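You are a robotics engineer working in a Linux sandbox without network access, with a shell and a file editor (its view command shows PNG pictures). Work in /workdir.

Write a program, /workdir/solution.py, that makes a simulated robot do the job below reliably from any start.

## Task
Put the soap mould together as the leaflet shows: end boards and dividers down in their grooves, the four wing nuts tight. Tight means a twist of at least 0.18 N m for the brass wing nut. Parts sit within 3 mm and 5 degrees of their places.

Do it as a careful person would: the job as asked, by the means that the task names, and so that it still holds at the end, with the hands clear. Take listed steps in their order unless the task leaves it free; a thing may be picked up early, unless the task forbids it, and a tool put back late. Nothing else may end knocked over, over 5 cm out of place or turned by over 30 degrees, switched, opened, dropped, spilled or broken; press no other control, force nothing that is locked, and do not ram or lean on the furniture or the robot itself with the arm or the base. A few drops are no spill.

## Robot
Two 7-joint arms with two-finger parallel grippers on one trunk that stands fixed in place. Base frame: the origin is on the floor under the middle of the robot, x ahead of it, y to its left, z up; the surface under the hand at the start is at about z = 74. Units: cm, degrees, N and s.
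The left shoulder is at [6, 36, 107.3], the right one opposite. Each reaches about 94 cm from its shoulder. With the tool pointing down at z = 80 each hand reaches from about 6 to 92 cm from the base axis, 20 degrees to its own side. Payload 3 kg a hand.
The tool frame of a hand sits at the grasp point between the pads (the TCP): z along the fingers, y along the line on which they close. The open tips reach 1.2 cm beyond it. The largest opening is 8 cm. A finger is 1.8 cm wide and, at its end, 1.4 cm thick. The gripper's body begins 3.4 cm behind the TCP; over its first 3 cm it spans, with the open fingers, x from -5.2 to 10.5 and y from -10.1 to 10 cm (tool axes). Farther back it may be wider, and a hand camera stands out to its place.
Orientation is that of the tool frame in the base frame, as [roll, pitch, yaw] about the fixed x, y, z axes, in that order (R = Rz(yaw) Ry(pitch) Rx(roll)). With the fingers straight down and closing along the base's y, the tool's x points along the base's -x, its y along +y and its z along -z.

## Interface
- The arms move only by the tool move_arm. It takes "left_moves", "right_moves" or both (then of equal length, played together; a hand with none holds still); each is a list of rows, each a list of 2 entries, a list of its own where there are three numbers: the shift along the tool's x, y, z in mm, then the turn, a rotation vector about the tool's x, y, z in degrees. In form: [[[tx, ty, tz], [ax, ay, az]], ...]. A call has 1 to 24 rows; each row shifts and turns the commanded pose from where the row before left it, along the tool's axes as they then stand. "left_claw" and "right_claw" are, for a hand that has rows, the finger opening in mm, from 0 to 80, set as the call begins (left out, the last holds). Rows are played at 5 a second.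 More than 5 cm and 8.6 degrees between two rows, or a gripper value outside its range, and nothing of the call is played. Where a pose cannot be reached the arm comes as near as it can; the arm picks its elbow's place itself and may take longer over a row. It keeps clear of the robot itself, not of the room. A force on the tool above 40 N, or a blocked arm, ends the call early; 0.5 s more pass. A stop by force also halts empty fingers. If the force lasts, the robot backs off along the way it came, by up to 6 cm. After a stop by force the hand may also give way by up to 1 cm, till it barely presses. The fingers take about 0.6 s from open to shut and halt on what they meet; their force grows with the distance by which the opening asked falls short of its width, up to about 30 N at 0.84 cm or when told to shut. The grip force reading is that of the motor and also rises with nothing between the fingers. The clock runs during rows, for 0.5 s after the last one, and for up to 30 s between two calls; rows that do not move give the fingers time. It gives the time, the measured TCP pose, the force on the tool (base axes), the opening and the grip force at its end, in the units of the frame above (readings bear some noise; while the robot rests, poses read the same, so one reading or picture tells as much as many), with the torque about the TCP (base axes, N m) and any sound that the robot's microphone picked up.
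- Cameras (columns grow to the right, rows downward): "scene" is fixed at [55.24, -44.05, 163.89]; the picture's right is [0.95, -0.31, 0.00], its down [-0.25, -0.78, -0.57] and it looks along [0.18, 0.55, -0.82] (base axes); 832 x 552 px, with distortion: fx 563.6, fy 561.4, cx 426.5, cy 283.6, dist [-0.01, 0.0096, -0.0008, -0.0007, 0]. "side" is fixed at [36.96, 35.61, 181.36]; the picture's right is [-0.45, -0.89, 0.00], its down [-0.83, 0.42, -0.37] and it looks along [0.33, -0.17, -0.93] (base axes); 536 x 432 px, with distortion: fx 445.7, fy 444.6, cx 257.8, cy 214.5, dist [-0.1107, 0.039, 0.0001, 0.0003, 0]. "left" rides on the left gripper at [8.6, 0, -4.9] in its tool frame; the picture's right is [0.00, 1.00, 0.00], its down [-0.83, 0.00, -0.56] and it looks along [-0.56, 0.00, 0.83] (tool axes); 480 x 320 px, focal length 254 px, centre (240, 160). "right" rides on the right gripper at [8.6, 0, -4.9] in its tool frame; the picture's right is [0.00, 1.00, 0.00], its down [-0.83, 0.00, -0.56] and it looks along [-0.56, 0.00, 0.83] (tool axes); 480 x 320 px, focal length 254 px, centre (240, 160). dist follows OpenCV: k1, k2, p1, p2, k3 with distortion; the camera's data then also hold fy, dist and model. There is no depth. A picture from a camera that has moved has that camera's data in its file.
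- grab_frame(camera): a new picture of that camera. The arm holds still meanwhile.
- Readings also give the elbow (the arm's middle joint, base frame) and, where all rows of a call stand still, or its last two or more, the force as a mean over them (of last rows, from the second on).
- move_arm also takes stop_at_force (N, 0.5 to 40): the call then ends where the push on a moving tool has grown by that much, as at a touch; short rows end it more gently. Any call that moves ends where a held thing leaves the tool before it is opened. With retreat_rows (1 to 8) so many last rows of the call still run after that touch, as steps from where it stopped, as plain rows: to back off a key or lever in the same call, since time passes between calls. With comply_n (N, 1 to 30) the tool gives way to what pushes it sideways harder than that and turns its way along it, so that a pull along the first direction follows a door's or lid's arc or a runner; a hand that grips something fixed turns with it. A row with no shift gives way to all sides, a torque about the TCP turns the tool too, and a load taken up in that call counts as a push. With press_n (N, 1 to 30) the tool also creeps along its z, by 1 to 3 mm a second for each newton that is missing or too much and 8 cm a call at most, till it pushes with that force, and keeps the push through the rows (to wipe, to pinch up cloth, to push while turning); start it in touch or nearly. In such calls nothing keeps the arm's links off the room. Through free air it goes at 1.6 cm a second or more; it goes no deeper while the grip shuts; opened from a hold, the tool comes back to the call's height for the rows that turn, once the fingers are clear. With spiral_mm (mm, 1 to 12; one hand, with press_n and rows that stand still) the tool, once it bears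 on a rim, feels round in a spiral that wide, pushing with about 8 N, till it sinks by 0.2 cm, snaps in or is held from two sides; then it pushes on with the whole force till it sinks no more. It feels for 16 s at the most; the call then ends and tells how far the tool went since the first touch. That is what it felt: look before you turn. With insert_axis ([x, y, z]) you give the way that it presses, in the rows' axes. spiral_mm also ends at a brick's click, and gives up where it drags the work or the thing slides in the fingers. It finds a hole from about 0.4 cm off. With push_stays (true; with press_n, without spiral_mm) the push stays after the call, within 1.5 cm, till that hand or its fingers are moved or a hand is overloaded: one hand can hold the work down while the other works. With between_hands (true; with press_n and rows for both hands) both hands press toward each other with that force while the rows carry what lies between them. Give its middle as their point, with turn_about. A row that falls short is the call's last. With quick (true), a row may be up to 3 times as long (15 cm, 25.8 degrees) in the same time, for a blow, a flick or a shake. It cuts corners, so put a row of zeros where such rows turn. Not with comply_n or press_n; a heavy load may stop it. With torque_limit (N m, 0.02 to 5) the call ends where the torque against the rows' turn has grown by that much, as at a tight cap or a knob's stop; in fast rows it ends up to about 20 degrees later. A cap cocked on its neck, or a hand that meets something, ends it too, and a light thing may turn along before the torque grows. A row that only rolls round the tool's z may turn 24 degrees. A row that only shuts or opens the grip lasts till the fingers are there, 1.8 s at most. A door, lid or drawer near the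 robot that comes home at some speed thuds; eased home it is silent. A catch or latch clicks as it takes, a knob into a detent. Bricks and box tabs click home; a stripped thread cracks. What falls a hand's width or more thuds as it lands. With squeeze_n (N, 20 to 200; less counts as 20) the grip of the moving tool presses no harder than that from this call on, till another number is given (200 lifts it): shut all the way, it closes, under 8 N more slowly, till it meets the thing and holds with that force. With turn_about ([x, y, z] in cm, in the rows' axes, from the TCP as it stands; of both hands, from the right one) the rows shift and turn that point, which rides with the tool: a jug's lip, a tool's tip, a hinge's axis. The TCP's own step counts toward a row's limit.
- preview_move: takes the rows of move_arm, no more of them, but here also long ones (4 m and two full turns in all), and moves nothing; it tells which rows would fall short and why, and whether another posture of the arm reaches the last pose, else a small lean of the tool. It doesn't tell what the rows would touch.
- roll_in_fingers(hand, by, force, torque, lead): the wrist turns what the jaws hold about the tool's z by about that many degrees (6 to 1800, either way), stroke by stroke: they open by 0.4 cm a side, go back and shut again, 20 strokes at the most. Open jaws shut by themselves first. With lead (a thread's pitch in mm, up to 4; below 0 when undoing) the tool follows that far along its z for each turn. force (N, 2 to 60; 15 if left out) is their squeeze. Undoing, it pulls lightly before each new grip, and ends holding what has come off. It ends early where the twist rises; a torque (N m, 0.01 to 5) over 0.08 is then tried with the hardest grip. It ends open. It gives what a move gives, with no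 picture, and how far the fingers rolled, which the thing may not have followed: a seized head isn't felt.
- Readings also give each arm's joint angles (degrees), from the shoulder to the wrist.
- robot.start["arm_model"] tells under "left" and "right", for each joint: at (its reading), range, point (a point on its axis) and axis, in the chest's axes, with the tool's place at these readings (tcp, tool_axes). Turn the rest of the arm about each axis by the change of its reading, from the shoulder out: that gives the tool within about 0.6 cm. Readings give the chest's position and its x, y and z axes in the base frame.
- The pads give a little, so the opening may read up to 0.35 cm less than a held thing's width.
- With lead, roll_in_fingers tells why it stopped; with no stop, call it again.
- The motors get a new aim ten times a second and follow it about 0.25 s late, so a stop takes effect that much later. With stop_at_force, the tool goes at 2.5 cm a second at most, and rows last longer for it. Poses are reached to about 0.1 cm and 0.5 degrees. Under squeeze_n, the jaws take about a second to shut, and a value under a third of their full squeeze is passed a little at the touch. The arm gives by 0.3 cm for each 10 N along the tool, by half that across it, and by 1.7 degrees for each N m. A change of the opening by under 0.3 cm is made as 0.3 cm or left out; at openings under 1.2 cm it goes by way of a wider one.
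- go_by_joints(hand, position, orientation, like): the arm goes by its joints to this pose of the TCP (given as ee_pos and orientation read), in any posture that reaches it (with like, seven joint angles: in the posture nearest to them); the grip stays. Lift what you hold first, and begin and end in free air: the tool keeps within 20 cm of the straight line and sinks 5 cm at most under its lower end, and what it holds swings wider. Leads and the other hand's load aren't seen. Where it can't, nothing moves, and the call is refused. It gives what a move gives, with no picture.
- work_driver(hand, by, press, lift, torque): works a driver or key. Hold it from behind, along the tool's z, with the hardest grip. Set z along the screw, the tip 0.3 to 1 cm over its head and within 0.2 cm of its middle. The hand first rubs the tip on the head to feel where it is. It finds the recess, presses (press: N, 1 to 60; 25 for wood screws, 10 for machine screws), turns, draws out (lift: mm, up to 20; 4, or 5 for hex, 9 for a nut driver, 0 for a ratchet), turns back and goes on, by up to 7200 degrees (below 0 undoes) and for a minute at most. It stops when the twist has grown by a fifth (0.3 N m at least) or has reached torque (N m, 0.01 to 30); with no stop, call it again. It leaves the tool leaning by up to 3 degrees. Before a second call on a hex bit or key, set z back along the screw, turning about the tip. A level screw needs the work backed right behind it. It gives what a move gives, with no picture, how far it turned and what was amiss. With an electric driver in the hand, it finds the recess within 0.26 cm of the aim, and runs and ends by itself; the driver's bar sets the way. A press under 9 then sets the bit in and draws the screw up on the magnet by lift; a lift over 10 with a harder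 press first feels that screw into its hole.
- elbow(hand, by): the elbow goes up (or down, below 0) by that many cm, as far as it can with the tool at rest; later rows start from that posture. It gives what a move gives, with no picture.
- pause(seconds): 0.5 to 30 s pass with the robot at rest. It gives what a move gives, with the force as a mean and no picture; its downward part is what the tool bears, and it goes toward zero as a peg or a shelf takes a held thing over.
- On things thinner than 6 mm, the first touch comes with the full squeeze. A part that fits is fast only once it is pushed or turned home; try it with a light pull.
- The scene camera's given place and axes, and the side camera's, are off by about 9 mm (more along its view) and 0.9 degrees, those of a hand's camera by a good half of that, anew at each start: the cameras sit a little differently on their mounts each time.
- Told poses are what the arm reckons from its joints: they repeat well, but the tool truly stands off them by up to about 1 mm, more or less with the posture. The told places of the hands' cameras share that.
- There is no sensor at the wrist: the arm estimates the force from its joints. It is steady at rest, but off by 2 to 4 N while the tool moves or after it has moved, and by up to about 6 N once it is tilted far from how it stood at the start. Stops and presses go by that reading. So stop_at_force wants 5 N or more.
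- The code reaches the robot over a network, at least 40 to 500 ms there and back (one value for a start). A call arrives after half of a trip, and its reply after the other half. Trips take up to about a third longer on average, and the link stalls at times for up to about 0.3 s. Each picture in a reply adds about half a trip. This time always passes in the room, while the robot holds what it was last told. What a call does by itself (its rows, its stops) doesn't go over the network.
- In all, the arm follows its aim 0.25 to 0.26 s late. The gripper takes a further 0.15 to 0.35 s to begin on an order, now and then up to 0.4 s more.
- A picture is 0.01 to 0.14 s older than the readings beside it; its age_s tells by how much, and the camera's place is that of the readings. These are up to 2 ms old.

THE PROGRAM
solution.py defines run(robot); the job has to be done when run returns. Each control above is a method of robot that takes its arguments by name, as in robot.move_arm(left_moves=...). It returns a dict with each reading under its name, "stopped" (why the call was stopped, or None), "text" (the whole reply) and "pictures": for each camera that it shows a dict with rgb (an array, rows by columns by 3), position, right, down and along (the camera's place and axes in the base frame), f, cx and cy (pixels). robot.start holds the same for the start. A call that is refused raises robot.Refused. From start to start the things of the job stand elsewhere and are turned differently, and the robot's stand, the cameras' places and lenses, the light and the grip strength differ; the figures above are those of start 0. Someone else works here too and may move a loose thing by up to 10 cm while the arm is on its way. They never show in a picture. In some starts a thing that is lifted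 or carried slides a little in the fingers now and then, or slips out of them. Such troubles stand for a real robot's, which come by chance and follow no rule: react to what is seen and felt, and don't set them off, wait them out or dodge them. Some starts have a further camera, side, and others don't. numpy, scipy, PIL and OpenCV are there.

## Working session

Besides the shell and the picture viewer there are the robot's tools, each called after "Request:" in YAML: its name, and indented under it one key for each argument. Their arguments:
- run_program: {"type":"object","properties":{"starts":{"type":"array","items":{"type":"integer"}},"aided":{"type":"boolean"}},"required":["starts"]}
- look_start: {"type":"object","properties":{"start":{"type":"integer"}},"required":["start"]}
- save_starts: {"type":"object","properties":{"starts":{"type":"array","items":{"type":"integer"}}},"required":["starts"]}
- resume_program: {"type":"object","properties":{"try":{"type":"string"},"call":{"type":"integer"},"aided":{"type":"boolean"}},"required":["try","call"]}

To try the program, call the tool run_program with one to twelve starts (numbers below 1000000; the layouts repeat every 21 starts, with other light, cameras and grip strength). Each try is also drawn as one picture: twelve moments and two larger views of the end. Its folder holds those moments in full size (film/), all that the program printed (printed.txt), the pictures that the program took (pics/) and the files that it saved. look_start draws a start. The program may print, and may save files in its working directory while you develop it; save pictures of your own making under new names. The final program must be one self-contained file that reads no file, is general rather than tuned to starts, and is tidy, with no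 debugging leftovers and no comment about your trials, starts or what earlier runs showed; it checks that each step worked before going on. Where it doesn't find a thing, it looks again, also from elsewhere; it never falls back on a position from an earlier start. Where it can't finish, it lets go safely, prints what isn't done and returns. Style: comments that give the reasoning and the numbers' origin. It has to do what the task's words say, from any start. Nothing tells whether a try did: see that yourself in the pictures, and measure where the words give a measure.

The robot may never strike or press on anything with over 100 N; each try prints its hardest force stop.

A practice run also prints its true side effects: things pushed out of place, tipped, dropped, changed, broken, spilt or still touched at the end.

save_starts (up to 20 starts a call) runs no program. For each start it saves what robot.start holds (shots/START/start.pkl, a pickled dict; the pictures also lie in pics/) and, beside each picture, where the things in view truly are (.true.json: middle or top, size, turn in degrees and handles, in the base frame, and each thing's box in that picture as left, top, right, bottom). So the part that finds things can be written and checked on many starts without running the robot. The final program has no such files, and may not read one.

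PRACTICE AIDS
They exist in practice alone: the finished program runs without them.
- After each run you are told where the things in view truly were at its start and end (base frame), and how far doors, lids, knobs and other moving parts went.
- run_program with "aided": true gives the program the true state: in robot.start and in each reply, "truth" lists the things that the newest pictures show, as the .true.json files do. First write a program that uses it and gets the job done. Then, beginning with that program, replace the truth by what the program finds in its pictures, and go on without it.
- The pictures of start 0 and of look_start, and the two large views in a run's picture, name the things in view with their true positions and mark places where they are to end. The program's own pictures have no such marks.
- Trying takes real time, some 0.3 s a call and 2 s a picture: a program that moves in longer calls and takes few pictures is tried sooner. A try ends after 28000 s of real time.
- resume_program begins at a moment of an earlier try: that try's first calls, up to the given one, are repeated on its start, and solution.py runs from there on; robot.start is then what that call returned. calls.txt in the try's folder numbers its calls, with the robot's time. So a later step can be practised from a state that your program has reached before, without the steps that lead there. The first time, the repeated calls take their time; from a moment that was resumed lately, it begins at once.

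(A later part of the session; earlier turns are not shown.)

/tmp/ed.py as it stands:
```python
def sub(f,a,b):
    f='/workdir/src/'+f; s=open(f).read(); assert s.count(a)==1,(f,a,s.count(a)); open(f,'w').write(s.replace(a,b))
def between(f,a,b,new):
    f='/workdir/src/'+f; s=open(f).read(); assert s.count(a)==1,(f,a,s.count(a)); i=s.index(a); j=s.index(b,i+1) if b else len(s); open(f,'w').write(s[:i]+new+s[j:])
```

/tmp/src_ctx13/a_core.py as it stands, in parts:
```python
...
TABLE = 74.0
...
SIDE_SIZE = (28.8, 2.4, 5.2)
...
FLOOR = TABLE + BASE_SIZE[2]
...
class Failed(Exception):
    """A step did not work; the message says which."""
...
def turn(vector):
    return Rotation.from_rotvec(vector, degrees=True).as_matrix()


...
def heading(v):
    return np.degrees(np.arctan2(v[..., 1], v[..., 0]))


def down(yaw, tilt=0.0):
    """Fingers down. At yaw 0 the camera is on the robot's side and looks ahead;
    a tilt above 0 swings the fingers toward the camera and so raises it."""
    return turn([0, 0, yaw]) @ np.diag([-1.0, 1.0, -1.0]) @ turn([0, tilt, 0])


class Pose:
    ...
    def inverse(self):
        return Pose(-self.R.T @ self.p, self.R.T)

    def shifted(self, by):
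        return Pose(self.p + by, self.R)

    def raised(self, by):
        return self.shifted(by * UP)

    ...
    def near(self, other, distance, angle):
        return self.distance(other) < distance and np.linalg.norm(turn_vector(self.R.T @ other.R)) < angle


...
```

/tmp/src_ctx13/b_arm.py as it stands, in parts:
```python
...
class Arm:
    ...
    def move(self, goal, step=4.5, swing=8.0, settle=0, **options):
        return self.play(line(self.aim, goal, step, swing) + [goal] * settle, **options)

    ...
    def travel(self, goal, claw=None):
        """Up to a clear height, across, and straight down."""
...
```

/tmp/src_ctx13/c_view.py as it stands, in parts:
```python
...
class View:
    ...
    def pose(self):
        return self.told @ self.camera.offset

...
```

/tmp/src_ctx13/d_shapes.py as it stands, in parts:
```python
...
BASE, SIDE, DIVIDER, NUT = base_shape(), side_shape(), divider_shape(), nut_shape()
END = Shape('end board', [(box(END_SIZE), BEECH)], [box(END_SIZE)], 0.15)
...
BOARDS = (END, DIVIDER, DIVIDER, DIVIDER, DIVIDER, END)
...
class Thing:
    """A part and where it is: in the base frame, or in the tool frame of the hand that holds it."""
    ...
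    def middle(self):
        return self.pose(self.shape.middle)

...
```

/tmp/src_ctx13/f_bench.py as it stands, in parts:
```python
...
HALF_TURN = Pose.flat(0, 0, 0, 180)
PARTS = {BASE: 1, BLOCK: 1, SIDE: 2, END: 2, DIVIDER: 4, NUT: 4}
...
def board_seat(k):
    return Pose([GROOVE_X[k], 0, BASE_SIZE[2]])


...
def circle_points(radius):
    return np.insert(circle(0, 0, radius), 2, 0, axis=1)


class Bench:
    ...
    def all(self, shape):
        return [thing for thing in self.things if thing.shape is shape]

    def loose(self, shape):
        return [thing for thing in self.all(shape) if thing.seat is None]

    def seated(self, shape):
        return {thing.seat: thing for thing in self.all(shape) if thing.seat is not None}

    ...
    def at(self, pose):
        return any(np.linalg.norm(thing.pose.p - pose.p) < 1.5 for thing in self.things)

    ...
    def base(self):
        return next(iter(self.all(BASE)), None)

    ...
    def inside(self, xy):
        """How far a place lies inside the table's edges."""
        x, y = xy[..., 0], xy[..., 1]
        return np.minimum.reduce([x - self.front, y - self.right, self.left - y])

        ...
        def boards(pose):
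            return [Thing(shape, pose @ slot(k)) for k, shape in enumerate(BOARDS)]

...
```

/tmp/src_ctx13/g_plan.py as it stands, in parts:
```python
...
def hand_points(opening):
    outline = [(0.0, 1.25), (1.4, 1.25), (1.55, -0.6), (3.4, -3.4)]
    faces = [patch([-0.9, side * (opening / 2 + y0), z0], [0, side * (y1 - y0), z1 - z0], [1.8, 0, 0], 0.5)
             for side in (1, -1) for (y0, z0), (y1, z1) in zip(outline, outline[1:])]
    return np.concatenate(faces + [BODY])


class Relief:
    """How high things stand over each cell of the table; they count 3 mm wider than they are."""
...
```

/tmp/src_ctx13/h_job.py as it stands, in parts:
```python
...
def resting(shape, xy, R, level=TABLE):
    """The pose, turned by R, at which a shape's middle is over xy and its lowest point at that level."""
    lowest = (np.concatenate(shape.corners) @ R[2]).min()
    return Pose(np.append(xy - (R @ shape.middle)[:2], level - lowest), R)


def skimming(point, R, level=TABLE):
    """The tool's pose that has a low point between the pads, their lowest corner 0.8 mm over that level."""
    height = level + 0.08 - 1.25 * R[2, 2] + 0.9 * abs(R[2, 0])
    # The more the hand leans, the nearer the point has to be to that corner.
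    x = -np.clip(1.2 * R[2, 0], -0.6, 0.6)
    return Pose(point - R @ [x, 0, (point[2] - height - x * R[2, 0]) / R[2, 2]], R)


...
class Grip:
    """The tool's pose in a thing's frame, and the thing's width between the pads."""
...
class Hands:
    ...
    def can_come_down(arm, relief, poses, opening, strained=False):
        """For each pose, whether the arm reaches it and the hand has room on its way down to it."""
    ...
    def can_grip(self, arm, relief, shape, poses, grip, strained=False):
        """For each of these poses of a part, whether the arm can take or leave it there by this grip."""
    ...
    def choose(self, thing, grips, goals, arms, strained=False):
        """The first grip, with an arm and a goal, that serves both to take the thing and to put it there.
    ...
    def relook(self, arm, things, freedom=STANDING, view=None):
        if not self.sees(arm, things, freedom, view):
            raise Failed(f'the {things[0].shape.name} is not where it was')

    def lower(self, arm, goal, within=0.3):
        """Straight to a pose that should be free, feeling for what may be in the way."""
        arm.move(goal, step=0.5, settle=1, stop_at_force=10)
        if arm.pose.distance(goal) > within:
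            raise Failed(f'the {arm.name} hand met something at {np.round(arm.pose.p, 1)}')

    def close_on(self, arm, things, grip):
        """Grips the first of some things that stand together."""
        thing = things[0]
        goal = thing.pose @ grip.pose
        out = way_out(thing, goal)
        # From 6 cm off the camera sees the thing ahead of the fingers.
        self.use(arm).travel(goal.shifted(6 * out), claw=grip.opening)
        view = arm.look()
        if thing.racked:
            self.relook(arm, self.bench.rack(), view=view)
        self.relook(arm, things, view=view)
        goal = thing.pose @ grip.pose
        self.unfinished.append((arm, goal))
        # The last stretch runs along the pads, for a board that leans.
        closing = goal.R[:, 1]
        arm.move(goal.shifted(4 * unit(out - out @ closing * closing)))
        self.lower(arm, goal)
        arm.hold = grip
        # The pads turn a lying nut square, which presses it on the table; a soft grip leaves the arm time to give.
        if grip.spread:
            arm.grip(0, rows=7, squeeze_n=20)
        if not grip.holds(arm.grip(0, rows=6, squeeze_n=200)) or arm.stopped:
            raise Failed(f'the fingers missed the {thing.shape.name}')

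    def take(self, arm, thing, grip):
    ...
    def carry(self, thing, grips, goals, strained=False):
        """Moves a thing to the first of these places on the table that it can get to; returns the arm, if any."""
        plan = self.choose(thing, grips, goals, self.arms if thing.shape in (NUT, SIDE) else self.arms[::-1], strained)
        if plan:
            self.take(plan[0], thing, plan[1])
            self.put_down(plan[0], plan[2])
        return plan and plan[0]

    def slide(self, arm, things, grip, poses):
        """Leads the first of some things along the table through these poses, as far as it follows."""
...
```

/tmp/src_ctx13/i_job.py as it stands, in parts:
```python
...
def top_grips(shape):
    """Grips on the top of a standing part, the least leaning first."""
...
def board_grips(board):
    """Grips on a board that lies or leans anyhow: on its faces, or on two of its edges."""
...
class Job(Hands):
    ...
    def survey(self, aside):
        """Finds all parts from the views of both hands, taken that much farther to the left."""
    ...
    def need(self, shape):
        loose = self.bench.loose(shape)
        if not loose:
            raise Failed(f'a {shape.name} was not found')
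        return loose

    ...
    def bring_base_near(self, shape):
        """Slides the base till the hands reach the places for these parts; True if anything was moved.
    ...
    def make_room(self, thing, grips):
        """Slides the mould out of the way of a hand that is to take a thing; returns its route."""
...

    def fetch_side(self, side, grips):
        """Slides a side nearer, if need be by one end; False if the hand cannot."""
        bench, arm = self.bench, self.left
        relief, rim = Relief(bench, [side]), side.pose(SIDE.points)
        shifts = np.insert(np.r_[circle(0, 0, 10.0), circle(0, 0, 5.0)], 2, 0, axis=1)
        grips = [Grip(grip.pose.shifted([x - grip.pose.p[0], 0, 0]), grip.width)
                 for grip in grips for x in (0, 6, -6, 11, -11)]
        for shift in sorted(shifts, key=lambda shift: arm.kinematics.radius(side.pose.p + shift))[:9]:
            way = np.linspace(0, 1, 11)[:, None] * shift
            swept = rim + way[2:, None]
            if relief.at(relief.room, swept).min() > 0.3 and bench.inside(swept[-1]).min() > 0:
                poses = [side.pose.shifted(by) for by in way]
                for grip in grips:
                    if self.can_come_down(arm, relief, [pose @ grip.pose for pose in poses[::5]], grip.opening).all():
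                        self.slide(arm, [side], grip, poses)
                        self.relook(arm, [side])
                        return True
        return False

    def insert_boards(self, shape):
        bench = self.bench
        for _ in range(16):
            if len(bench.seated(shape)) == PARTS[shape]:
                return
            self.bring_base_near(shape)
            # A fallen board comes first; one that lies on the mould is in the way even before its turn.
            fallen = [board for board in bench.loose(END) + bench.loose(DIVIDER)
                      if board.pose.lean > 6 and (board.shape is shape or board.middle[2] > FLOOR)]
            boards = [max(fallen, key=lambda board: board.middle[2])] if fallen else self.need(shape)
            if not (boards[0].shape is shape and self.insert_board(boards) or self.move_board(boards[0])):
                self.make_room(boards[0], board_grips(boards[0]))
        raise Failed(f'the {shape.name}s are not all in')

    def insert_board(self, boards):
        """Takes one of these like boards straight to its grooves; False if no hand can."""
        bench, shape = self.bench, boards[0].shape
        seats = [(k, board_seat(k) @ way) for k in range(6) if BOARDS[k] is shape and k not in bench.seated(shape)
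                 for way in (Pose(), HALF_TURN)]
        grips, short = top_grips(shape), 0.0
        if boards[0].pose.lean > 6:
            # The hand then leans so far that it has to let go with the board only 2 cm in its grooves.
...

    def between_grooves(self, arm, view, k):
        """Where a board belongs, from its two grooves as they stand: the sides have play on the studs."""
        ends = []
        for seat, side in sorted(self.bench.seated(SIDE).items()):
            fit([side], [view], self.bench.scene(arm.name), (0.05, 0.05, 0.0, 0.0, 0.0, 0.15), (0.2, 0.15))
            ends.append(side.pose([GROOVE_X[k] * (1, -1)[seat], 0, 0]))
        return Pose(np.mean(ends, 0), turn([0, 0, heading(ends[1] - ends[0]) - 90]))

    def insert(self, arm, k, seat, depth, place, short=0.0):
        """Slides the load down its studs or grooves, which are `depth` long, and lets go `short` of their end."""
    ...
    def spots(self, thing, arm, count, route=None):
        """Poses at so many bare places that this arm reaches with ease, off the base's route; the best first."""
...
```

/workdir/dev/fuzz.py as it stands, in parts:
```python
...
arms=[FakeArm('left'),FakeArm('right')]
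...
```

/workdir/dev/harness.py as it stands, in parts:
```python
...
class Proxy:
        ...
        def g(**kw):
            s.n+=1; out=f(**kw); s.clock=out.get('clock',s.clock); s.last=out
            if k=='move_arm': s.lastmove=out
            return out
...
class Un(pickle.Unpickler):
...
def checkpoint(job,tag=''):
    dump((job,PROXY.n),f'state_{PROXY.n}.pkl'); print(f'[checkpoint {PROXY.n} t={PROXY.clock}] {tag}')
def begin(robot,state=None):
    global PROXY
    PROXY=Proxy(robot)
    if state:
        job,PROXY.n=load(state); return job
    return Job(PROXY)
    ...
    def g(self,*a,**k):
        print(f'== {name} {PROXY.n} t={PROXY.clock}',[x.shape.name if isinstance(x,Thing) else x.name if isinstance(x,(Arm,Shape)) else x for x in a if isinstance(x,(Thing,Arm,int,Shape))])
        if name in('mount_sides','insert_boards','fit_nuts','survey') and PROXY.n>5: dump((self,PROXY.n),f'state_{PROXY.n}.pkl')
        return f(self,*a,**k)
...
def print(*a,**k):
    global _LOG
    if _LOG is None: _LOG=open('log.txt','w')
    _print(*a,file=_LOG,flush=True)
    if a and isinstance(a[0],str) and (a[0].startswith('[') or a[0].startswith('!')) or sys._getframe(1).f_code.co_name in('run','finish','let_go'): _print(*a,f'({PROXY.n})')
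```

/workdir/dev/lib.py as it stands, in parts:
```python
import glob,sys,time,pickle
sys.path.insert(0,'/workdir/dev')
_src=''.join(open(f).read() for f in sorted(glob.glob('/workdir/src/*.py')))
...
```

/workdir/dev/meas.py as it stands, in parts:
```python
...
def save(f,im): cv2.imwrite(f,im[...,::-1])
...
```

```bash
cd /workdir; python3 - <<'E'
import sys; sys.path.insert(0,'/workdir/dev'); from ed import *
between('i_job.py',"    def fetch_side(self, side, grips):","    def between_grooves(", '''    def fetch_side(self, side, grips):
        """Slides a side nearer, if need be by one end; False if the hand cannot."""
        grips = [Grip(grip.pose.shifted([x - grip.pose.p[0], 0, 0]), grip.width)
                 for grip in grips for x in (0, 6, -6, 11, -11)]
        return self.fetch(side, grips, [self.left], self.left.kinematics.radius)

    def fetch(self, thing, grips, arms, remoteness):
        """Slides a thing by 5 or 10 cm to where it is less remote; False if no hand can."""
        relief, rim = Relief(self.bench, [thing]), thing.pose(thing.shape.points)
        shifts = np.r_[circle_points(10.0), circle_points(5.0)]
        gains = remoteness(thing.middle) - remoteness(thing.middle + shifts)
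        for shift in (shifts[k] for k in np.argsort(-gains) if gains[k] > 1.0):
            way = np.linspace(0, 1, 11)[:, None] * shift
            swept = rim + way[2:, None]
            if relief.at(relief.room, swept).min() > 0.3 and self.bench.inside(swept[-1]).min() > 0:
                poses = [thing.pose.shifted(by) for by in way]
                for grip, arm in itertools.product(grips, arms):
                    if self.can_come_down(arm, relief, [pose @ grip.pose for pose in poses[::5]], grip.opening).all():
                        self.slide(arm, [thing], grip, poses)
                        self.relook(arm, [thing])
                        return True
        return False

    def insert_boards(self, shape):
        bench = self.bench
        for _ in range(16):
            if len(bench.seated(shape)) == PARTS[shape]:
                return
            self.bring_base_near(shape)
            upright = [board for board in bench.loose(shape) if board.pose.lean <= 6]
            # A fallen board comes first; one that lies on the mould is in the way even before its turn.
            fallen = [board for board in bench.loose(END) + bench.loose(DIVIDER)
                      if board.pose.lean > 6 and (board.shape is shape or board.middle[2] > FLOOR)]
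            board = max(fallen, key=lambda board: board.middle[2]) if fallen else self.need(shape)[0]
            if board.shape is shape and self.insert_board([board] if fallen else upright) or self.move_board(board):
                continue
            # If no hand has room there, it is drawn away; else the boards in the block or the mould make way.
            on_table = fallen and board.middle[2] < TABLE + 1
            if not (on_table and (self.draw_board(board) or upright and self.insert_board(upright))):
                self.make_room(board, board_grips(board))
                self.move_board(board)
        raise Failed(f'the {shape.name}s are not all in')

    def ways_in(self, board):
        """The grips that may put a board in, how far short of its seat they let go, and its free seats by number."""
        seats = [(k, board_seat(k) @ way) for k in range(6) for way in (Pose(), HALF_TURN)
                 if BOARDS[k] is board.shape and k not in self.bench.seated(board.shape)]
        if board.pose.lean <= 6:
            return top_grips(board.shape), 0.0, seats
        # The hand leans so far that it has to let go of a fallen board only 2 cm into its grooves.
        return sorted((grip for grip in board_grips(board) if grip.lean < 65), key=lambda grip: grip.lean), 3.2, seats

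    def insert_board(self, boards):
        """Takes one of these like boards straight to its grooves; False if no hand can."""
        grips, short, seats = self.ways_in(boards[0])
        goals = [self.bench.base.pose @ seat.raised(short) for _, seat in seats]
        plans = [(plan, board) for board in boards if (plan := self.choose(board, grips, goals, self.arms[::-1]))]
        if plans:
            # The board that needs most lean has the first choice of grooves.
            (arm, grip, goal), board = max(plans, key=lambda pair: pair[0][1].lean)
            k, seat = seats[goals.index(goal)]
            self.take(arm, board, grip)
            self.insert(arm, k, seat, SIDE_SIZE[2],
                        lambda view: self.between_grooves(arm, view, k) @ Pose(R=seat.R), short)
        return bool(plans)

    def move_board(self, board):
        """Sets a board on the bare table, better placed for the next grip; False if no hand can."""
        grips, R = board_grips(board), board.pose.R
        places = [place for hand in self.arms[::-1] for place in self.spots(board, hand, 60)]
        # An end board is stood upright, or first on its short edge. A divider is too thin to stand safely.
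        edges = [0] + [90, -90] * bool(abs(R[2, 1]) < 0.95) if board.shape is END else []
        ways = [(turn([angle, 0, 0]), 0.0, places) for angle in edges]
        # Else it is let go of as it lies or leans, from as low as the hand can go, and ends up flat.
        flat = turn([0, 0, heading(R[:, 1]) - 90]) @ turn([0, -np.copysign(90, R[2, 0]), 0])
        handy = self.handy(board, resting(board.shape, np.zeros(2), flat), places)
        for R, drop, places in ways + [(R, drop, handy) for drop in (1.0, 5.0)]:
            rest = resting(board.shape, np.zeros(2), R)
            for grip in grips:
                tool = rest @ grip.pose
                short = max(0.0, TABLE + 0.03 - tool(hand_points(grip.opening))[:, 2].min())
                if short <= drop and np.linalg.norm(tool.tool_lean) < 72:
                    if self.carry(board, [grip], [place @ rest.raised(short) for place in places]):
                        return True
        return False

    def handy(self, board, flat, places):
        """Those places where a hand can turn a board on edge if it lies flat like this, or a little turned."""
        relief, lying = Relief(self.bench, [board]), Thing(board.shape, flat)
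        # For a quarter turn the hand has to start with its camera low.
        ways = [(arm, grip) for grip in board_grips(lying) for arm in self.arms if (flat @ grip.pose).R[2, 0] < -0.45]
        if board.shape is DIVIDER:
            grips, short, seats = self.ways_in(lying)
            goals = [self.bench.base.pose @ seat.raised(short) for _, seat in seats]
            ways = [(arm, grip) for grip in grips for arm in self.arms
                    if self.can_grip(arm, relief, DIVIDER, goals, grip).any()]
        places = [place for place in places if not (place @ flat).near(board.pose, 3.0, 25.0)]
        for swing in (-12, 0, 12) if ways else ():
            poses = [place @ Pose.flat(0, 0, 0, swing) @ flat for place in places]
            able = [self.can_grip(arm, relief, board.shape, poses, grip) for arm, grip in ways]
            places = list(itertools.compress(places, np.any(able, 0)))
        return places if ways else []

    def draw_board(self, board):
        """Draws a board that lies flat toward a bare place, with the finger tips on its face; False if no hand can."""
        bare = np.array([place.p[:2] for hand in self.arms for place in self.spots(board, hand, 60)[::12]])
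        # The arm gives, so 2.5 mm too far press with about 8 N.
        level = TABLE + board.shape.high[0] - board.shape.low[0] - 0.33
        grips = [Grip(board.pose.inverse() @ skimming(board.middle, down(yaw, tilt), level), 0.0)
                 for tilt in (0, 20, 40) for yaw in range(0, 360, 30)]
        return len(bare) and self.fetch(board, grips, self.arms[::-1], lambda p: cdist(p.reshape(-1, 3)[:, :2], bare).min(1))

''')
sub('h_job.py','''        self.lower(arm, goal)
        arm.hold = grip
''','''        self.lower(arm, goal)
        arm.hold = grip
        if not grip.width:
            return
''')
E
cat dev/ed.py; grep -n "between_grooves(self" src/i_job.py; tail -4 /tmp/t_nuts.out | cut -c1-200; grep -c FAILED /tmp/t_nuts.out
cd dev; (OMP_NUM_THREADS=1 timeout 550 python3 fuzz.py DIVIDER 1,5,7,20,22,26,28,41,54,59,12,33,42,46,50 > /tmp/f1.out 2>&1 &); OMP_NUM_THREADS=1 timeout 550 python3 fuzz.py DIVIDER 4,11,16,18,19,31,37,43,44,48,49,52,56 > /tmp/f2.out 2>&1; cat /tmp/f1.out /tmp/f2.out
```

```text
def sub(f,a,b):
    f='/workdir/src/'+f; s=open(f).read(); assert s.count(a)==1,(f,a,s.count(a)); open(f,'w').write(s.replace(a,b))
def between(f,a,b,new):
    f='/workdir/src/'+f; s=open(f).read(); assert s.count(a)==1,(f,a,s.count(a)); i=s.index(a); j=s.index(b,i+1) if b else len(s); open(f,'w').write(s[:i]+new+s[j:])
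441:    def between_grooves(self, arm, view, k):
17 51 l[59 -1]:t0,w3.8,s57.1 r[63 18]:t34,w3.8,s64.2^ slide(61,3,-89) l[74 42]:t34,w3.8,s65.2^ L slide(61,-2,-89) l[60 28]:t0,w3.8,s46.6^ slide(61,3,-89) L slide(61,21,-89) r[87 -6]:t35,w2.0,s70.4 r[ 
18 9 l[72 21]:t30,w2.0,s63.1 slide(61,3,-92) slide(61,3,-92) l[70 32]:t34,w3.8,s54.5^ L l[82 37]:t0,w2.0,s68.4 l[78 26]:t34,w3.8,s66.4^ L l[66 27]:t34,w3.8,s57.7^ L l[57 42]:t0,w3.8,s43.3 l[78 26]:t34
19 6 l[90 51]:t40,w2.0,s70.3 l[64 34]:t34,w3.8,s63.0^ L l[84  3]:t30,w2.0,s69.1 l[64 34]:t34,w3.8,s63.1^ L l[81 20]:t34,w3.8,s67.5^ L l[71 47]:t0,w3.8,s57.6 l[74 32]:t34,w3.8,s64.8^ L
20 9 slide(61,3,86) l[88 25]:t20,w2.0,s69.6 l[70 30]:t34,w3.8,s58.5^ L l[88  8]:t30,w2.0,s71.1 l[70 30]:t34,w3.8,s65.1^ L l[84 17]:t10,w2.0,s69.1 l[70 30]:t34,w3.8,s61.7^ L l[80 28]:t0,w3.8,s66.6 l[70
0
DIVIDER_1 8 ok drop[ 73 -16] r-divi[ 60 -26]_ seat
DIVIDER_5 13 ok drop[ 64 -20] r-divi[ 66 -26]_ seat
DIVIDER_7 10 ok drop[ 78 -25] r-divi[ 78 -36]_ seat
DIVIDER_20 8 ok drop[ 80 -40] r-divi[ 60 -26]_ seat
DIVIDER_22 13 ok drop[ 75 -19] slide-divider(70,-27) r-divi[ 60 -26]_ seat
DIVIDER_26 12 ok drop[ 72 -18] r-divi[ 66 -24]_ seat
DIVIDER_28 11 ok drop[ 54 -38] r-divi[ 78 -32]_ seat
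DIVIDER_41 10 ok drop[ 76 -14] r-divi[ 60 -28]_ seat
DIVIDER_54 12 ok drop[ 78 -24] r-divi[ 60 -38]_ seat
DIVIDER_59 11 ok drop[ 73 -12] r-divi[ 78 -18]_ seat
DIVIDER_12 20 ok drop[ 56 -12] slide-divider(56,-21) r-divi[ 78 -32]_ seat
DIVIDER_33 31 ok drop[76  0] slide-base(61,29) l-divi[60  2]_ l-wing[60 56]_ slide-base(66,13) slide-base(66,12) l-divi[68 38]_ seat
DIVIDER_42 24 ok drop[81 -5] slide-divider(80,0) l-divi[ 60 -20]_ seat
DIVIDER_46 55 ok drop[75 -2] seat l-wing[74 50]_ slide-base(61,24) r-divi[70 -2]_ slide-base(59,14) slide-base(59,10) slide-base(59,8) slide-base(61,27) r-divi[60  0]_ slide-base(66,10) seat
DIVIDER_50 31 ok drop[ 75 -10] slide-base(70,15) r-divi[ 68 -10]_ slide-base(59,9) r-divi[ 60 -18]_ seat
DIVIDER_4 26 ok drop[ 82 -26] slide-divider(79,-30) slide-divider(79,-40) r-divi[ 60 -24]_ seat
DIVIDER_11 28 ok drop[ 71 -20] slide-divider(68,-24) r-divi[ 60 -24]_ seat
DIVIDER_16 20 ok drop[ 73 -20] slide-divider(77,-22) r-divi[ 74 -18]_ seat
DIVIDER_18 17 ok drop[ 74 -17] slide-divider(73,-22) r-divi[ 68 -24]_ seat
DIVIDER_19 17 ok drop[ 70 -17] seat r-divi[ 70 -20]_ seat
DIVIDER_31 13 ok drop[ 89 -22] seat seat
DIVIDER_37 63 ok drop[ 55 -23] slide-divider(57,-26) seat slide-divider(57,-31) slide-divider(59,-36) seat seat seat
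DIVIDER_43 10 ok drop[ 74 -26] slide-divider(63,-25) seat
DIVIDER_44 38 FAILED no hand can take the divider drop[ 94 -18] seat
DIVIDER_48 49 FAILED no hand can take the divider drop[ 87 -18] seat seat seat
DIVIDER_49 48 ok drop[ 57 -16] seat seat seat slide-divider(57,-26) slide-divider(57,-36) r-divi[ 78 -36]_ seat
DIVIDER_52 23 FAILED no hand can take the divider drop[ 92 -19]
DIVIDER_56 36 FAILED no hand can take the divider drop[ 88 -19] seat seat
```

```bash
cd /workdir; cat > dev/x11.py <<'E'
def run(robot):
    job=begin(robot)
    try:
        job.survey(0); b=job.bench
        for shape in (DIVIDER,END):
            board=b.loose(shape)[0]
            arm=job.right; grip=[g for g in top_grips(shape) if job.can_come_down(arm,Relief(b,[board]),[board.pose@g.pose],g.opening)[0]][0]
            job.take(arm,board,grip)
            place=job.spots(board,arm,200)[-12*5]
            goal=Pose([*place.p[:2],TABLE+7.5],down(0,0))
            arm.travel(goal.raised(3)); arm.move(Pose(goal.p,turn([35,0,0])@goal.R)); arm.grip(4.0); arm.load=arm.hold=board.holder=None; b.things.remove(board); job.unfinished.pop(); arm.move(arm.aim.raised(10))
        job.survey(0); checkpoint(job)
        for board in [t for t in b.things if t.shape in(END,DIVIDER) and t.pose.lean>6]:
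            for k in range(2):
                p0=board.middle; spots=job.spots
                job.spots=lambda t,hand,n,p=p0+[-6,(-8,8)[k],0]:[Pose(p)]
                r=job.draw_board(board); job.spots=spots
                print('[drawn',board.shape.name,r,p0,board.middle,board.pose.lean)
    except Exception: print(traceback.format_exc()[-700:])
E
cat dev/build.sh; dev/build.sh dev/x11.py
```

```text
#!/bin/bash
# build.sh main.py : dev build; prints go to log.txt in the run folder
cd /workdir; cat src/*.py dev/harness.py $1 > solution.py; python3 -m py_compile solution.py
```

Request:
run_program:
  starts: [1,5]

```text
start 1: the program ran to its end; ended at 227 s after 110 calls; force stops 0; side effects: none; picture: runs/069_start1/film.png
truly, at the start (base frame, cm): mould base middle [62.2, 2.6, 77.8], turned 96.0 degrees; mould side middle [73.0, 27.6, 76.6], turned -4.0 degrees; mould side middle [80.7, 41.4, 76.6], turned -3.0 degrees; end board middle [85.0, -20.3, 77.4], turned -105.0 degrees; mould divider middle [84.0, -24.2, 78.3], turned -105.0 degrees; mould divider middle [83.0, -28.1, 78.3], turned -105.0 degrees; mould divider middle [81.9, -31.9, 78.3], turned -105.0 degrees; mould divider middle [80.9, -35.8, 78.3], turned -105.0 degrees; end board middle [79.9, -39.7, 77.4], turned -105.0 degrees; brass wing nut middle [77.1, 5.7, 74.6], turned -179.0 degrees; brass wing nut middle [71.7, 48.2, 74.6], turned -135.0 degrees; brass wing nut middle [76.8, 33.9, 74.6], turned 170.0 degrees; brass wing nut middle [78.8, -4.2, 74.6], turned -51.0 degrees; slotted block middle [82.4, -30.0, 75.2], turned -105.0 degrees
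truly, at the end (base frame, cm): mould base middle [62.2, 2.6, 77.8], turned 96.0 degrees; mould side middle [73.0, 27.6, 76.6], turned -4.0 degrees; mould side middle [80.7, 41.4, 76.6], turned -3.0 degrees; end board middle [85.0, -20.3, 77.4], turned -105.0 degrees; mould divider middle [84.0, -24.2, 78.3], turned -105.0 degrees; mould divider middle [83.0, -28.1, 78.3], turned -105.0 degrees; mould divider middle [81.9, -31.9, 78.3], turned -105.0 degrees; mould divider middle [75.8, -15.2, 74.2], turned 85.0 degrees; end board middle [76.0, -15.4, 74.9], turned 85.0 degrees; brass wing nut middle [77.1, 5.7, 74.6], turned -179.0 degrees; brass wing nut middle [71.7, 48.2, 74.6], turned -135.0 degrees; brass wing nut middle [76.8, 33.9, 74.6], turned 170.0 degrees; brass wing nut middle [78.8, -4.2, 74.6], turned -51.0 degrees; slotted block middle [82.4, -30.0, 75.2], turned -105.0 degrees; leaflet middle [104.0, 8.3, 87.3], turned -83.0 degrees
[checkpoint 105 t=197.2]  (105)
   ~~~~~~~~~~^^^^^^^^^^^^^^^^^^^^^^^^^^^^^^^^^^^^^^^^^^^^^^^^^^^^^^^^^^^^^^^^^^^^^^^^^^^^^^^^^^^^^^
  File "solution.py", line 2011, in fetch
    self.slide(arm, [thing], grip, poses)
    ~~~~~~~~~~^^^^^^^^^^^^^^^^^^^^^^^^^^^
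  File "solution.py", line 2406, in g
    return f(self,*a,**k)
  File "solution.py", line 1618, in slide
    self.close_on(arm, things, grip)
    ~~~~~~~~~~~~~^^^^^^^^^^^^^^^^^^^
  File "solution.py", line 1534, in close_on
    self.lower(arm, goal)
    ~~~~~~~~~~^^^^^^^^^^^
  File "solution.py", line 1516, in lower
    raise Failed(f'the {arm.name} hand met something at {np.round(arm.pose.p, 1)}')
<run_path>.Failed: the right hand met something at [ 75.7 -14.7  76.7]
 (110)

start 5: the program ran to its end; ended at 85 s after 50 calls; force stops 0; side effects: none; picture: runs/069_start5/film.png
truly, at the start (base frame, cm): mould base middle [78.8, 3.8, 77.8], turned 17.0 degrees; mould side middle [88.8, 34.5, 76.6], turned -173.0 degrees; mould side middle [74.9, 45.0, 76.6], turned -161.0 degrees; end board middle [78.8, -25.5, 77.4], turned -122.0 degrees; mould divider middle [76.6, -28.9, 78.3], turned -122.0 degrees; mould divider middle [74.5, -32.3, 78.3], turned -122.0 degrees; mould divider middle [72.4, -35.7, 78.3], turned -122.0 degrees; mould divider middle [70.2, -39.0, 78.3], turned -122.0 degrees; end board middle [68.1, -42.4, 77.4], turned -122.0 degrees; brass wing nut middle [60.6, 21.9, 74.6], turned 161.0 degrees; brass wing nut middle [88.2, 18.3, 74.6], turned 90.0 degrees; brass wing nut middle [68.0, 24.5, 74.6], turned -2.0 degrees; brass wing nut middle [75.4, 22.8, 74.6], turned 70.0 degrees; slotted block middle [73.4, -34.0, 75.2], turned -122.0 degrees
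truly, at the end (base frame, cm): mould base middle [78.8, 3.8, 77.8], turned 17.0 degrees; mould side middle [88.8, 34.5, 76.6], turned -173.0 degrees; mould side middle [74.9, 45.0, 76.6], turned -161.0 degrees; end board middle [78.8, -25.5, 77.4], turned -122.0 degrees; mould divider middle [76.7, -28.9, 78.3], turned -122.0 degrees; mould divider middle [74.5, -32.3, 78.3], turned -122.0 degrees; mould divider middle [72.4, -35.6, 78.3], turned -122.0 degrees; mould divider middle [71.2, -12.8, 74.2], turned 121.0 degrees; end board middle [68.1, -42.4, 77.4], turned -122.0 degrees; brass wing nut middle [60.6, 21.9, 74.6], turned 161.0 degrees; brass wing nut middle [88.2, 18.3, 74.6], turned 90.0 degrees; brass wing nut middle [68.0, 24.5, 74.6], turned -2.0 degrees; brass wing nut middle [75.4, 22.8, 74.6], turned 70.0 degrees; slotted block middle [73.5, -34.0, 75.2], turned -122.0 degrees
Traceback (most recent call last):
  File "solution.py", line 2425, in run
    arm.travel(goal.raised(3)); arm.move(Pose(goal.p,turn([35,0,0])@goal.R)); arm.grip(4.0); arm.load=arm.hold=board.holder=None; b.things.remove(board); job.unfinished.pop(); arm.move(arm.aim.raised(10))
    ~~~~~~~~~~^^^^^^^^^^^^^^^^
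  File "solution.py", line 346, in travel
    raise Failed(f'the {self.name} arm did not get to {np.round(goal.p, 1)}: {self.stopped}')
<run_path>.Failed: the right arm did not get to [ 68.  -14.   84.5]: stopped in row 23 (right hand): the held thing left the tool; the commanded pose is now the measured one
 (50)
```

```bash
cd /workdir; grep -a "^survey 105" runs/069_start1/log.txt | cut -c1-900; python3 - <<'E'
import sys; sys.path.insert(0,'/workdir/dev'); from ed import *
sub('i_job.py',"        level = TABLE + board.shape.high[0] - board.shape.low[0] - 0.33\n","        level = board.middle[2] + board.shape.high[0] - 0.33\n")
E
cat > dev/x12.py <<'E'
def run(robot):
    job=begin(robot,'/workdir/runs/069_start1/state_105.pkl'); b=job.bench
    try:
        for shape,ds in (END,[(-7,-8),(-7,-8)]),(DIVIDER,[(-7,-7),(8,0),(-5,-9)]):
            board=[t for t in b.all(shape) if t.pose.lean>6][0]
            for d in ds:
                p0=board.middle; spots=job.spots
                job.spots=lambda t,hand,n,p=p0+[*d,0]:[Pose(p)]
                r=job.draw_board(board); job.spots=spots
                print('[drawn',board.shape.name,r,p0,board.middle,board.pose.lean)
            if shape is END: job.survey(0)
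    except Exception: print(traceback.format_exc()[-700:])
E
dev/build.sh dev/x12.py
```

```text
survey 105 took 18.4 [('base', None, [62.3, 2.6, 77.9]), ('slotted block', None, [82.5, -30.0, 75.2]), ('divider', None, [81.9, -31.9, 78.3]), ('divider', None, [82.9, -28.0, 78.3]), ('divider', None, [83.9, -24.1, 78.3]), ('end board', None, [85.0, -20.3, 77.4]), ('side', None, [80.7, 41.4, 76.6]), ('side', None, [73.0, 27.6, 76.6]), ('wing nut', None, [78.9, -4.2, 74.7]), ('wing nut', None, [71.8, 48.1, 74.5]), ('wing nut', None, [77.1, 5.7, 74.7]), ('wing nut', None, [76.8, 33.8, 74.6]), ('end board', None, [75.6, -15.4, 76.0])]
```

Request:
resume_program:
  try: "runs/069_start1"
  call: 105

```text
start 1: the program ran to its end; ended at 215 s after 10 calls; force stops 0; side effects: none; picture: runs/070_start1/film.png
truly, at the start (base frame, cm): mould base middle [62.2, 2.6, 77.8], turned 96.0 degrees; mould side middle [73.0, 27.6, 76.6], turned -4.0 degrees; mould side middle [80.7, 41.4, 76.6], turned -3.0 degrees; end board middle [85.0, -20.3, 77.4], turned -105.0 degrees; mould divider middle [84.0, -24.2, 78.3], turned -105.0 degrees; mould divider middle [83.0, -28.1, 78.3], turned -105.0 degrees; mould divider middle [81.9, -31.9, 78.3], turned -105.0 degrees; mould divider middle [80.9, -35.8, 78.3], turned -105.0 degrees; end board middle [79.9, -39.7, 77.4], turned -105.0 degrees; brass wing nut middle [77.1, 5.7, 74.6], turned -179.0 degrees; brass wing nut middle [71.7, 48.2, 74.6], turned -135.0 degrees; brass wing nut middle [76.8, 33.9, 74.6], turned 170.0 degrees; brass wing nut middle [78.8, -4.2, 74.6], turned -51.0 degrees; slotted block middle [82.4, -30.0, 75.2], turned -105.0 degrees
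truly, at the end (base frame, cm): mould base middle [62.2, 2.6, 77.8], turned 96.0 degrees; mould side middle [73.0, 27.6, 76.6], turned -4.0 degrees; mould side middle [80.7, 41.4, 76.6], turned -3.0 degrees; end board middle [85.0, -20.3, 77.4], turned -105.0 degrees; mould divider middle [84.0, -24.2, 78.3], turned -105.0 degrees; mould divider middle [83.0, -28.1, 78.3], turned -105.0 degrees; mould divider middle [81.9, -31.9, 78.3], turned -105.0 degrees; mould divider middle [75.8, -15.2, 74.2], turned 90.0 degrees; end board middle [75.9, -15.4, 74.9], turned 90.0 degrees; brass wing nut middle [77.1, 5.7, 74.6], turned -179.0 degrees; brass wing nut middle [71.7, 48.2, 74.6], turned -135.0 degrees; brass wing nut middle [76.8, 33.9, 74.6], turned 170.0 degrees; brass wing nut middle [78.8, -4.2, 74.6], turned -51.0 degrees; slotted block middle [82.4, -30.0, 75.2], turned -105.0 degrees; leaflet middle [104.0, 8.3, 87.3], turned -83.0 degrees
Traceback (most recent call last):
  File "solution.py", line 2423, in run
    r=job.draw_board(board); job.spots=spots
  File "solution.py", line 2103, in draw_board
    return len(bare) and self.fetch(board, grips, self.arms[::-1], lambda p: cdist(p.reshape(-1, 3)[:, :2], bare).min(1))
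                         ~~~~~~~~~~^^^^^^^^^^^^^^^^^^^^^^^^^^^^^^^^^^^^^^^^^^^^^^^^^^^^^^^^^^^^^^^^^^^^^^^^^^^^^^^^^^^^^^
  File "solution.py", line 2012, in fetch
    self.relook(arm, [thing])
    ~~~~~~~~~~~^^^^^^^^^^^^^^
  File "solution.py", line 1510, in relook
    raise Failed(f'the {things[0].shape.name} is not where it was')
<run_path>.Failed: the end board is not where it was
 (115)
```

```bash
cd /workdir; cat > dev/x11.py <<'E'
def run(robot):
    job=begin(robot)
    try:
        job.survey(0); b=job.bench
        for shape,xy in (DIVIDER,(68,-18)),(END,(66,-42)):
            board=b.loose(shape)[0]
            arm=job.right; grip=[g for g in top_grips(shape) if job.can_come_down(arm,Relief(b,[board]),[board.pose@g.pose],g.opening)[0]][0]
            job.take(arm,board,grip)
            goal=Pose([*xy,TABLE+7.5],down(0,0))
            arm.travel(goal.raised(3)); arm.move(Pose(goal.p,turn([35,0,0])@goal.R)); arm.grip(4.0); arm.load=arm.hold=board.holder=None; b.things.remove(board); job.unfinished.pop(); arm.move(arm.aim.raised(10))
        job.survey(0); checkpoint(job)
        for board in [t for t in b.things if t.shape in(END,DIVIDER) and t.pose.lean>6]:
            for d in ((-7,-4),(7,3),(-3,-8)):
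                p0=board.middle; spots=job.spots
                job.spots=lambda t,hand,n,p=p0+[*d,0]:[Pose(p)]
                r=job.draw_board(board); job.spots=spots
                print('[drawn',board.shape.name,r,p0,board.middle,board.pose.lean)
    except Exception: print(traceback.format_exc()[-700:])
E
dev/build.sh dev/x11.py
```

```text
(no output)
```

Request:
run_program:
  starts: [1]

```text
start 1: the program ran to its end; ended at 224 s after 110 calls; force stops 0; side effects: mould divider is still touched; picture: runs/071_start1/film.png
truly, at the start (base frame, cm): mould base middle [62.2, 2.6, 77.8], turned 96.0 degrees; mould side middle [73.0, 27.6, 76.6], turned -4.0 degrees; mould side middle [80.7, 41.4, 76.6], turned -3.0 degrees; end board middle [85.0, -20.3, 77.4], turned -105.0 degrees; mould divider middle [84.0, -24.2, 78.3], turned -105.0 degrees; mould divider middle [83.0, -28.1, 78.3], turned -105.0 degrees; mould divider middle [81.9, -31.9, 78.3], turned -105.0 degrees; mould divider middle [80.9, -35.8, 78.3], turned -105.0 degrees; end board middle [79.9, -39.7, 77.4], turned -105.0 degrees; brass wing nut middle [77.1, 5.7, 74.6], turned -179.0 degrees; brass wing nut middle [71.7, 48.2, 74.6], turned -135.0 degrees; brass wing nut middle [76.8, 33.9, 74.6], turned 170.0 degrees; brass wing nut middle [78.8, -4.2, 74.6], turned -51.0 degrees; slotted block middle [82.4, -30.0, 75.2], turned -105.0 degrees
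truly, at the end (base frame, cm): mould base middle [62.2, 2.6, 77.8], turned 96.0 degrees; mould side middle [73.0, 27.6, 76.6], turned -4.0 degrees; mould side middle [80.7, 41.4, 76.6], turned -3.0 degrees; end board middle [85.0, -20.3, 77.4], turned -105.0 degrees; mould divider middle [84.0, -24.2, 78.3], turned -105.0 degrees; mould divider middle [83.0, -28.1, 78.3], turned -105.0 degrees; mould divider middle [81.9, -31.9, 78.3], turned -105.0 degrees; mould divider middle [67.9, -17.3, 74.2], turned 56.0 degrees; end board middle [65.9, -42.9, 74.5], turned 102.0 degrees; brass wing nut middle [77.1, 5.7, 74.6], turned -179.0 degrees; brass wing nut middle [71.7, 48.2, 74.6], turned -135.0 degrees; brass wing nut middle [76.8, 33.9, 74.6], turned 170.0 degrees; brass wing nut middle [78.8, -4.2, 74.6], turned -51.0 degrees; slotted block middle [82.4, -30.0, 75.2], turned -105.0 degrees; leaflet middle [104.0, 8.3, 87.3], turned -83.0 degrees
[checkpoint 105 t=196.6]  (105)
   ~~~~~~~~~~^^^^^^^^^^^^^^^^^^^^^^^^^^^^^^^^^^^^^^^^^^^^^^^^^^^^^^^^^^^^^^^^^^^^^^^^^^^^^^^^^^^^^^
  File "solution.py", line 2011, in fetch
    self.slide(arm, [thing], grip, poses)
    ~~~~~~~~~~^^^^^^^^^^^^^^^^^^^^^^^^^^^
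  File "solution.py", line 2406, in g
    return f(self,*a,**k)
  File "solution.py", line 1618, in slide
    self.close_on(arm, things, grip)
    ~~~~~~~~~~~~~^^^^^^^^^^^^^^^^^^^
  File "solution.py", line 1534, in close_on
    self.lower(arm, goal)
    ~~~~~~~~~~^^^^^^^^^^^
  File "solution.py", line 1516, in lower
    raise Failed(f'the {arm.name} hand met something at {np.round(arm.pose.p, 1)}')
<run_path>.Failed: the right hand met something at [ 67.9 -17.2  75.7]
 (110)
```

```bash
cd /workdir; dev/lg 071_start1 105 111 220; tail -n 12 runs/071_start1/log.txt | cut -c1-250 | head -3
```

```text
== slide 105 t=196.6 ['right']
106 t215.7 l park<use n11 p[62.06 55.97 99.96] e[0.06 -0.03 -0.04] F[0.7 -0.6 -3.6] Tz0.0 o8.0
107 t219.7 r t<close_on n16 p[67.77 -17.25 81.39] e[-0.08 0.03 -0.] F[-0.8 0.7 1.6] Tz-0.11 o1.47
 fit divider share 0.91 [68.05 -13.75 74.17] r[71.76 67.75 -71.68] d[-0.01 0.04 -0.03] [-0. 0. -0.01]
109 t221.1 r m<close_on n1 p[67.82 -17.25 79.38] e[-0.03 -0.01 0.02] F[0.2 0.7 1.5] Tz-0.08 o1.47
110 t223.9 r m<lower n9 p[67.87 -17.2 75.69] e[0.02 0.04 0.33] F[-0.5 1.3 2.3] Tz0.12 o1.47 STOP row 9 (right hand): the force on the tool changed by as muc
 ~~~~~~~~~~^^^^^^^^^^^^^^^^^^^^^^^^^^^^^^^^^^^^^^^^^^^^^^^^^^^^^^^^^^^^^^^^^^^^^^^^^^^^^^^^^^^^^^
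 File "solution.py", line 2011, in fetch
 self.slide(arm, [thing], grip, poses)
 ~~~~~~~~~~^^^^^^^^^^^^^^^^^^^^^^^^^^^
 File "solution.py", line 2406, in g
 return f(self,*a,**k)
 File "solution.py", line 1618, in slide
 self.close_on(arm, things, grip)
 ~~~~~~~~~~~~~^^^^^^^^^^^^^^^^^^^
 File "solution.py", line 1534, in close_on
 self.lower(arm, goal)
 ~~~~~~~~~~^^^^^^^^^^^
 File "solution.py", line 1516, in lower
 raise Failed(f'the {arm.name} hand met something at {np.round(arm.pose.p, 1)}')
<run_path>.Failed: the right hand met something at [67.9 -17.2 75.7]

  File "solution.py", line 2406, in g
    return f(self,*a,**k)
  File "solution.py", line 1618, in slide
```

```bash
cd /workdir; python3 - <<'E'
import sys; sys.path.insert(0,'/workdir/dev'); from ed import *
sub('h_job.py','''        self.lower(arm, goal)
        arm.hold = grip
        if not grip.width:
            return
''','''        # Tips that are to press on a thing feel their way only till just over it, as a stop would ease them off.
        self.lower(arm, goal if grip.width else goal.raised(0.35))
        arm.hold = grip
        if not grip.width:
            arm.move(goal, settle=1)
            return
''')
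E
cat > dev/x12.py <<'E'
def run(robot):
    job=begin(robot,'/workdir/runs/071_start1/state_105.pkl'); b=job.bench
    try:
        for board in [t for t in b.things if t.shape in(END,DIVIDER) and t.pose.lean>6]:
            for d in ((-7,-4),(7,3),(-3,-8)):
                p0=board.middle; spots=job.spots
                job.spots=lambda t,hand,n,p=p0+[*d,0]:[Pose(p)]
                r=job.draw_board(board); job.spots=spots
                print('[drawn',board.shape.name,r,p0,board.middle,board.pose.lean)
    except Exception: print(traceback.format_exc()[-700:])
E
dev/build.sh dev/x12.py
```

```text
(no output)
```

Request:
resume_program:
  try: "runs/071_start1"
  call: 105

```text
start 1: the program ran to its end; ended at 215 s after 11 calls; force stops 0; side effects: none; picture: runs/072_start1/film.png
truly, at the start (base frame, cm): mould base middle [62.2, 2.6, 77.8], turned 96.0 degrees; mould side middle [73.0, 27.6, 76.6], turned -4.0 degrees; mould side middle [80.7, 41.4, 76.6], turned -3.0 degrees; end board middle [85.0, -20.3, 77.4], turned -105.0 degrees; mould divider middle [84.0, -24.2, 78.3], turned -105.0 degrees; mould divider middle [83.0, -28.1, 78.3], turned -105.0 degrees; mould divider middle [81.9, -31.9, 78.3], turned -105.0 degrees; mould divider middle [80.9, -35.8, 78.3], turned -105.0 degrees; end board middle [79.9, -39.7, 77.4], turned -105.0 degrees; brass wing nut middle [77.1, 5.7, 74.6], turned -179.0 degrees; brass wing nut middle [71.7, 48.2, 74.6], turned -135.0 degrees; brass wing nut middle [76.8, 33.9, 74.6], turned 170.0 degrees; brass wing nut middle [78.8, -4.2, 74.6], turned -51.0 degrees; slotted block middle [82.4, -30.0, 75.2], turned -105.0 degrees
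truly, at the end (base frame, cm): mould base middle [62.2, 2.6, 77.8], turned 96.0 degrees; mould side middle [73.0, 27.6, 76.6], turned -4.0 degrees; mould side middle [80.7, 41.4, 76.6], turned -3.0 degrees; end board middle [85.0, -20.3, 77.4], turned -105.0 degrees; mould divider middle [84.0, -24.2, 78.3], turned -105.0 degrees; mould divider middle [83.0, -28.1, 78.3], turned -105.0 degrees; mould divider middle [81.9, -31.9, 78.3], turned -105.0 degrees; mould divider middle [63.8, -19.9, 74.2], turned 88.0 degrees; end board middle [65.9, -42.9, 74.5], turned 102.0 degrees; brass wing nut middle [77.1, 5.7, 74.6], turned -179.0 degrees; brass wing nut middle [71.7, 48.2, 74.6], turned -135.0 degrees; brass wing nut middle [76.8, 33.9, 74.6], turned 170.0 degrees; brass wing nut middle [78.8, -4.2, 74.6], turned -51.0 degrees; slotted block middle [82.4, -30.0, 75.2], turned -105.0 degrees
Traceback (most recent call last):
  File "solution.py", line 2424, in run
    r=job.draw_board(board); job.spots=spots
  File "solution.py", line 2105, in draw_board
    return len(bare) and self.fetch(board, grips, self.arms[::-1], lambda p: cdist(p.reshape(-1, 3)[:, :2], bare).min(1))
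                         ~~~~~~~~~~^^^^^^^^^^^^^^^^^^^^^^^^^^^^^^^^^^^^^^^^^^^^^^^^^^^^^^^^^^^^^^^^^^^^^^^^^^^^^^^^^^^^^^
  File "solution.py", line 2014, in fetch
    self.relook(arm, [thing])
    ~~~~~~~~~~~^^^^^^^^^^^^^^
  File "solution.py", line 1510, in relook
    raise Failed(f'the {things[0].shape.name} is not where it was')
<run_path>.Failed: the divider is not where it was
 (116)
```

```bash
cd /workdir; dev/lg 072_start1 109 117 220 | grep -v "File\|~~\|^ self\|return"; ls runs/072_start1/fit_*; python3 -c "
from PIL import Image; import glob
f=sorted(glob.glob('runs/072_start1/fit_*')); im=[Image.open(x).resize((640,427)) for x in f]
W=Image.new('RGB',(640*len(im),427)); [W.paste(x,(640*i,0)) for i,x in enumerate(im)]; W.save('/tmp/s.png')"
```

```text
109 t205.5 r m<close_on n1 p[67.87 -17.28 79.41] e[0.03 -0.03 0.05] F[-0.4 1.2 1.2] Tz0.01 o1.47
110 t208.1 r m<lower n9 p[67.85 -17.21 75.68] e[0.01 0.04 -0.03] F[0.4 0.3 1.4] Tz0.05 o1.47
111 t209.3 r m<close_on n2 p[67.89 -17.2 75.67] e[0.05 0.05 0.31] F[-0.9 0.2 7.] Tz0.03 o1.47
112 t211.2 r slide<g n6 p[62.65 -20.29 75.69] e[-0. -0.01 0.29] F[0.1 1.7 8.1] Tz0.12 o1.47
 fit divider share 0.00 [61.91 -16.22 74.19] r[71.03 68.24 -70.95] d[-0.94 0.58 -0.01] [-0. -0. 2.47]
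114 t213.3 r grip<slide n4 p[62.65 -20.28 75.69] e[-0.01 -0.01 0.3] F[-1.7 1.3 8.8] Tz0.11 o1.47
115 t214.9 r m<slide n4 p[62.58 -20.29 83.32] e[-0.08 -0.02 -0.07] F[-0.6 1.4 1.2] Tz-0.01 o1.47
 fit divider share 0.31 [62.7 -16.3 74.19] r[70.92 68.31 -70.84] d[-0.14 0.5 -0.01] [-0. -0. 2.61]
Traceback (most recent call last):
<run_path>.Failed: the divider is not where it was

runs/072_start1/fit_0108.jpg
runs/072_start1/fit_0113.jpg
runs/072_start1/fit_0116.jpg
```

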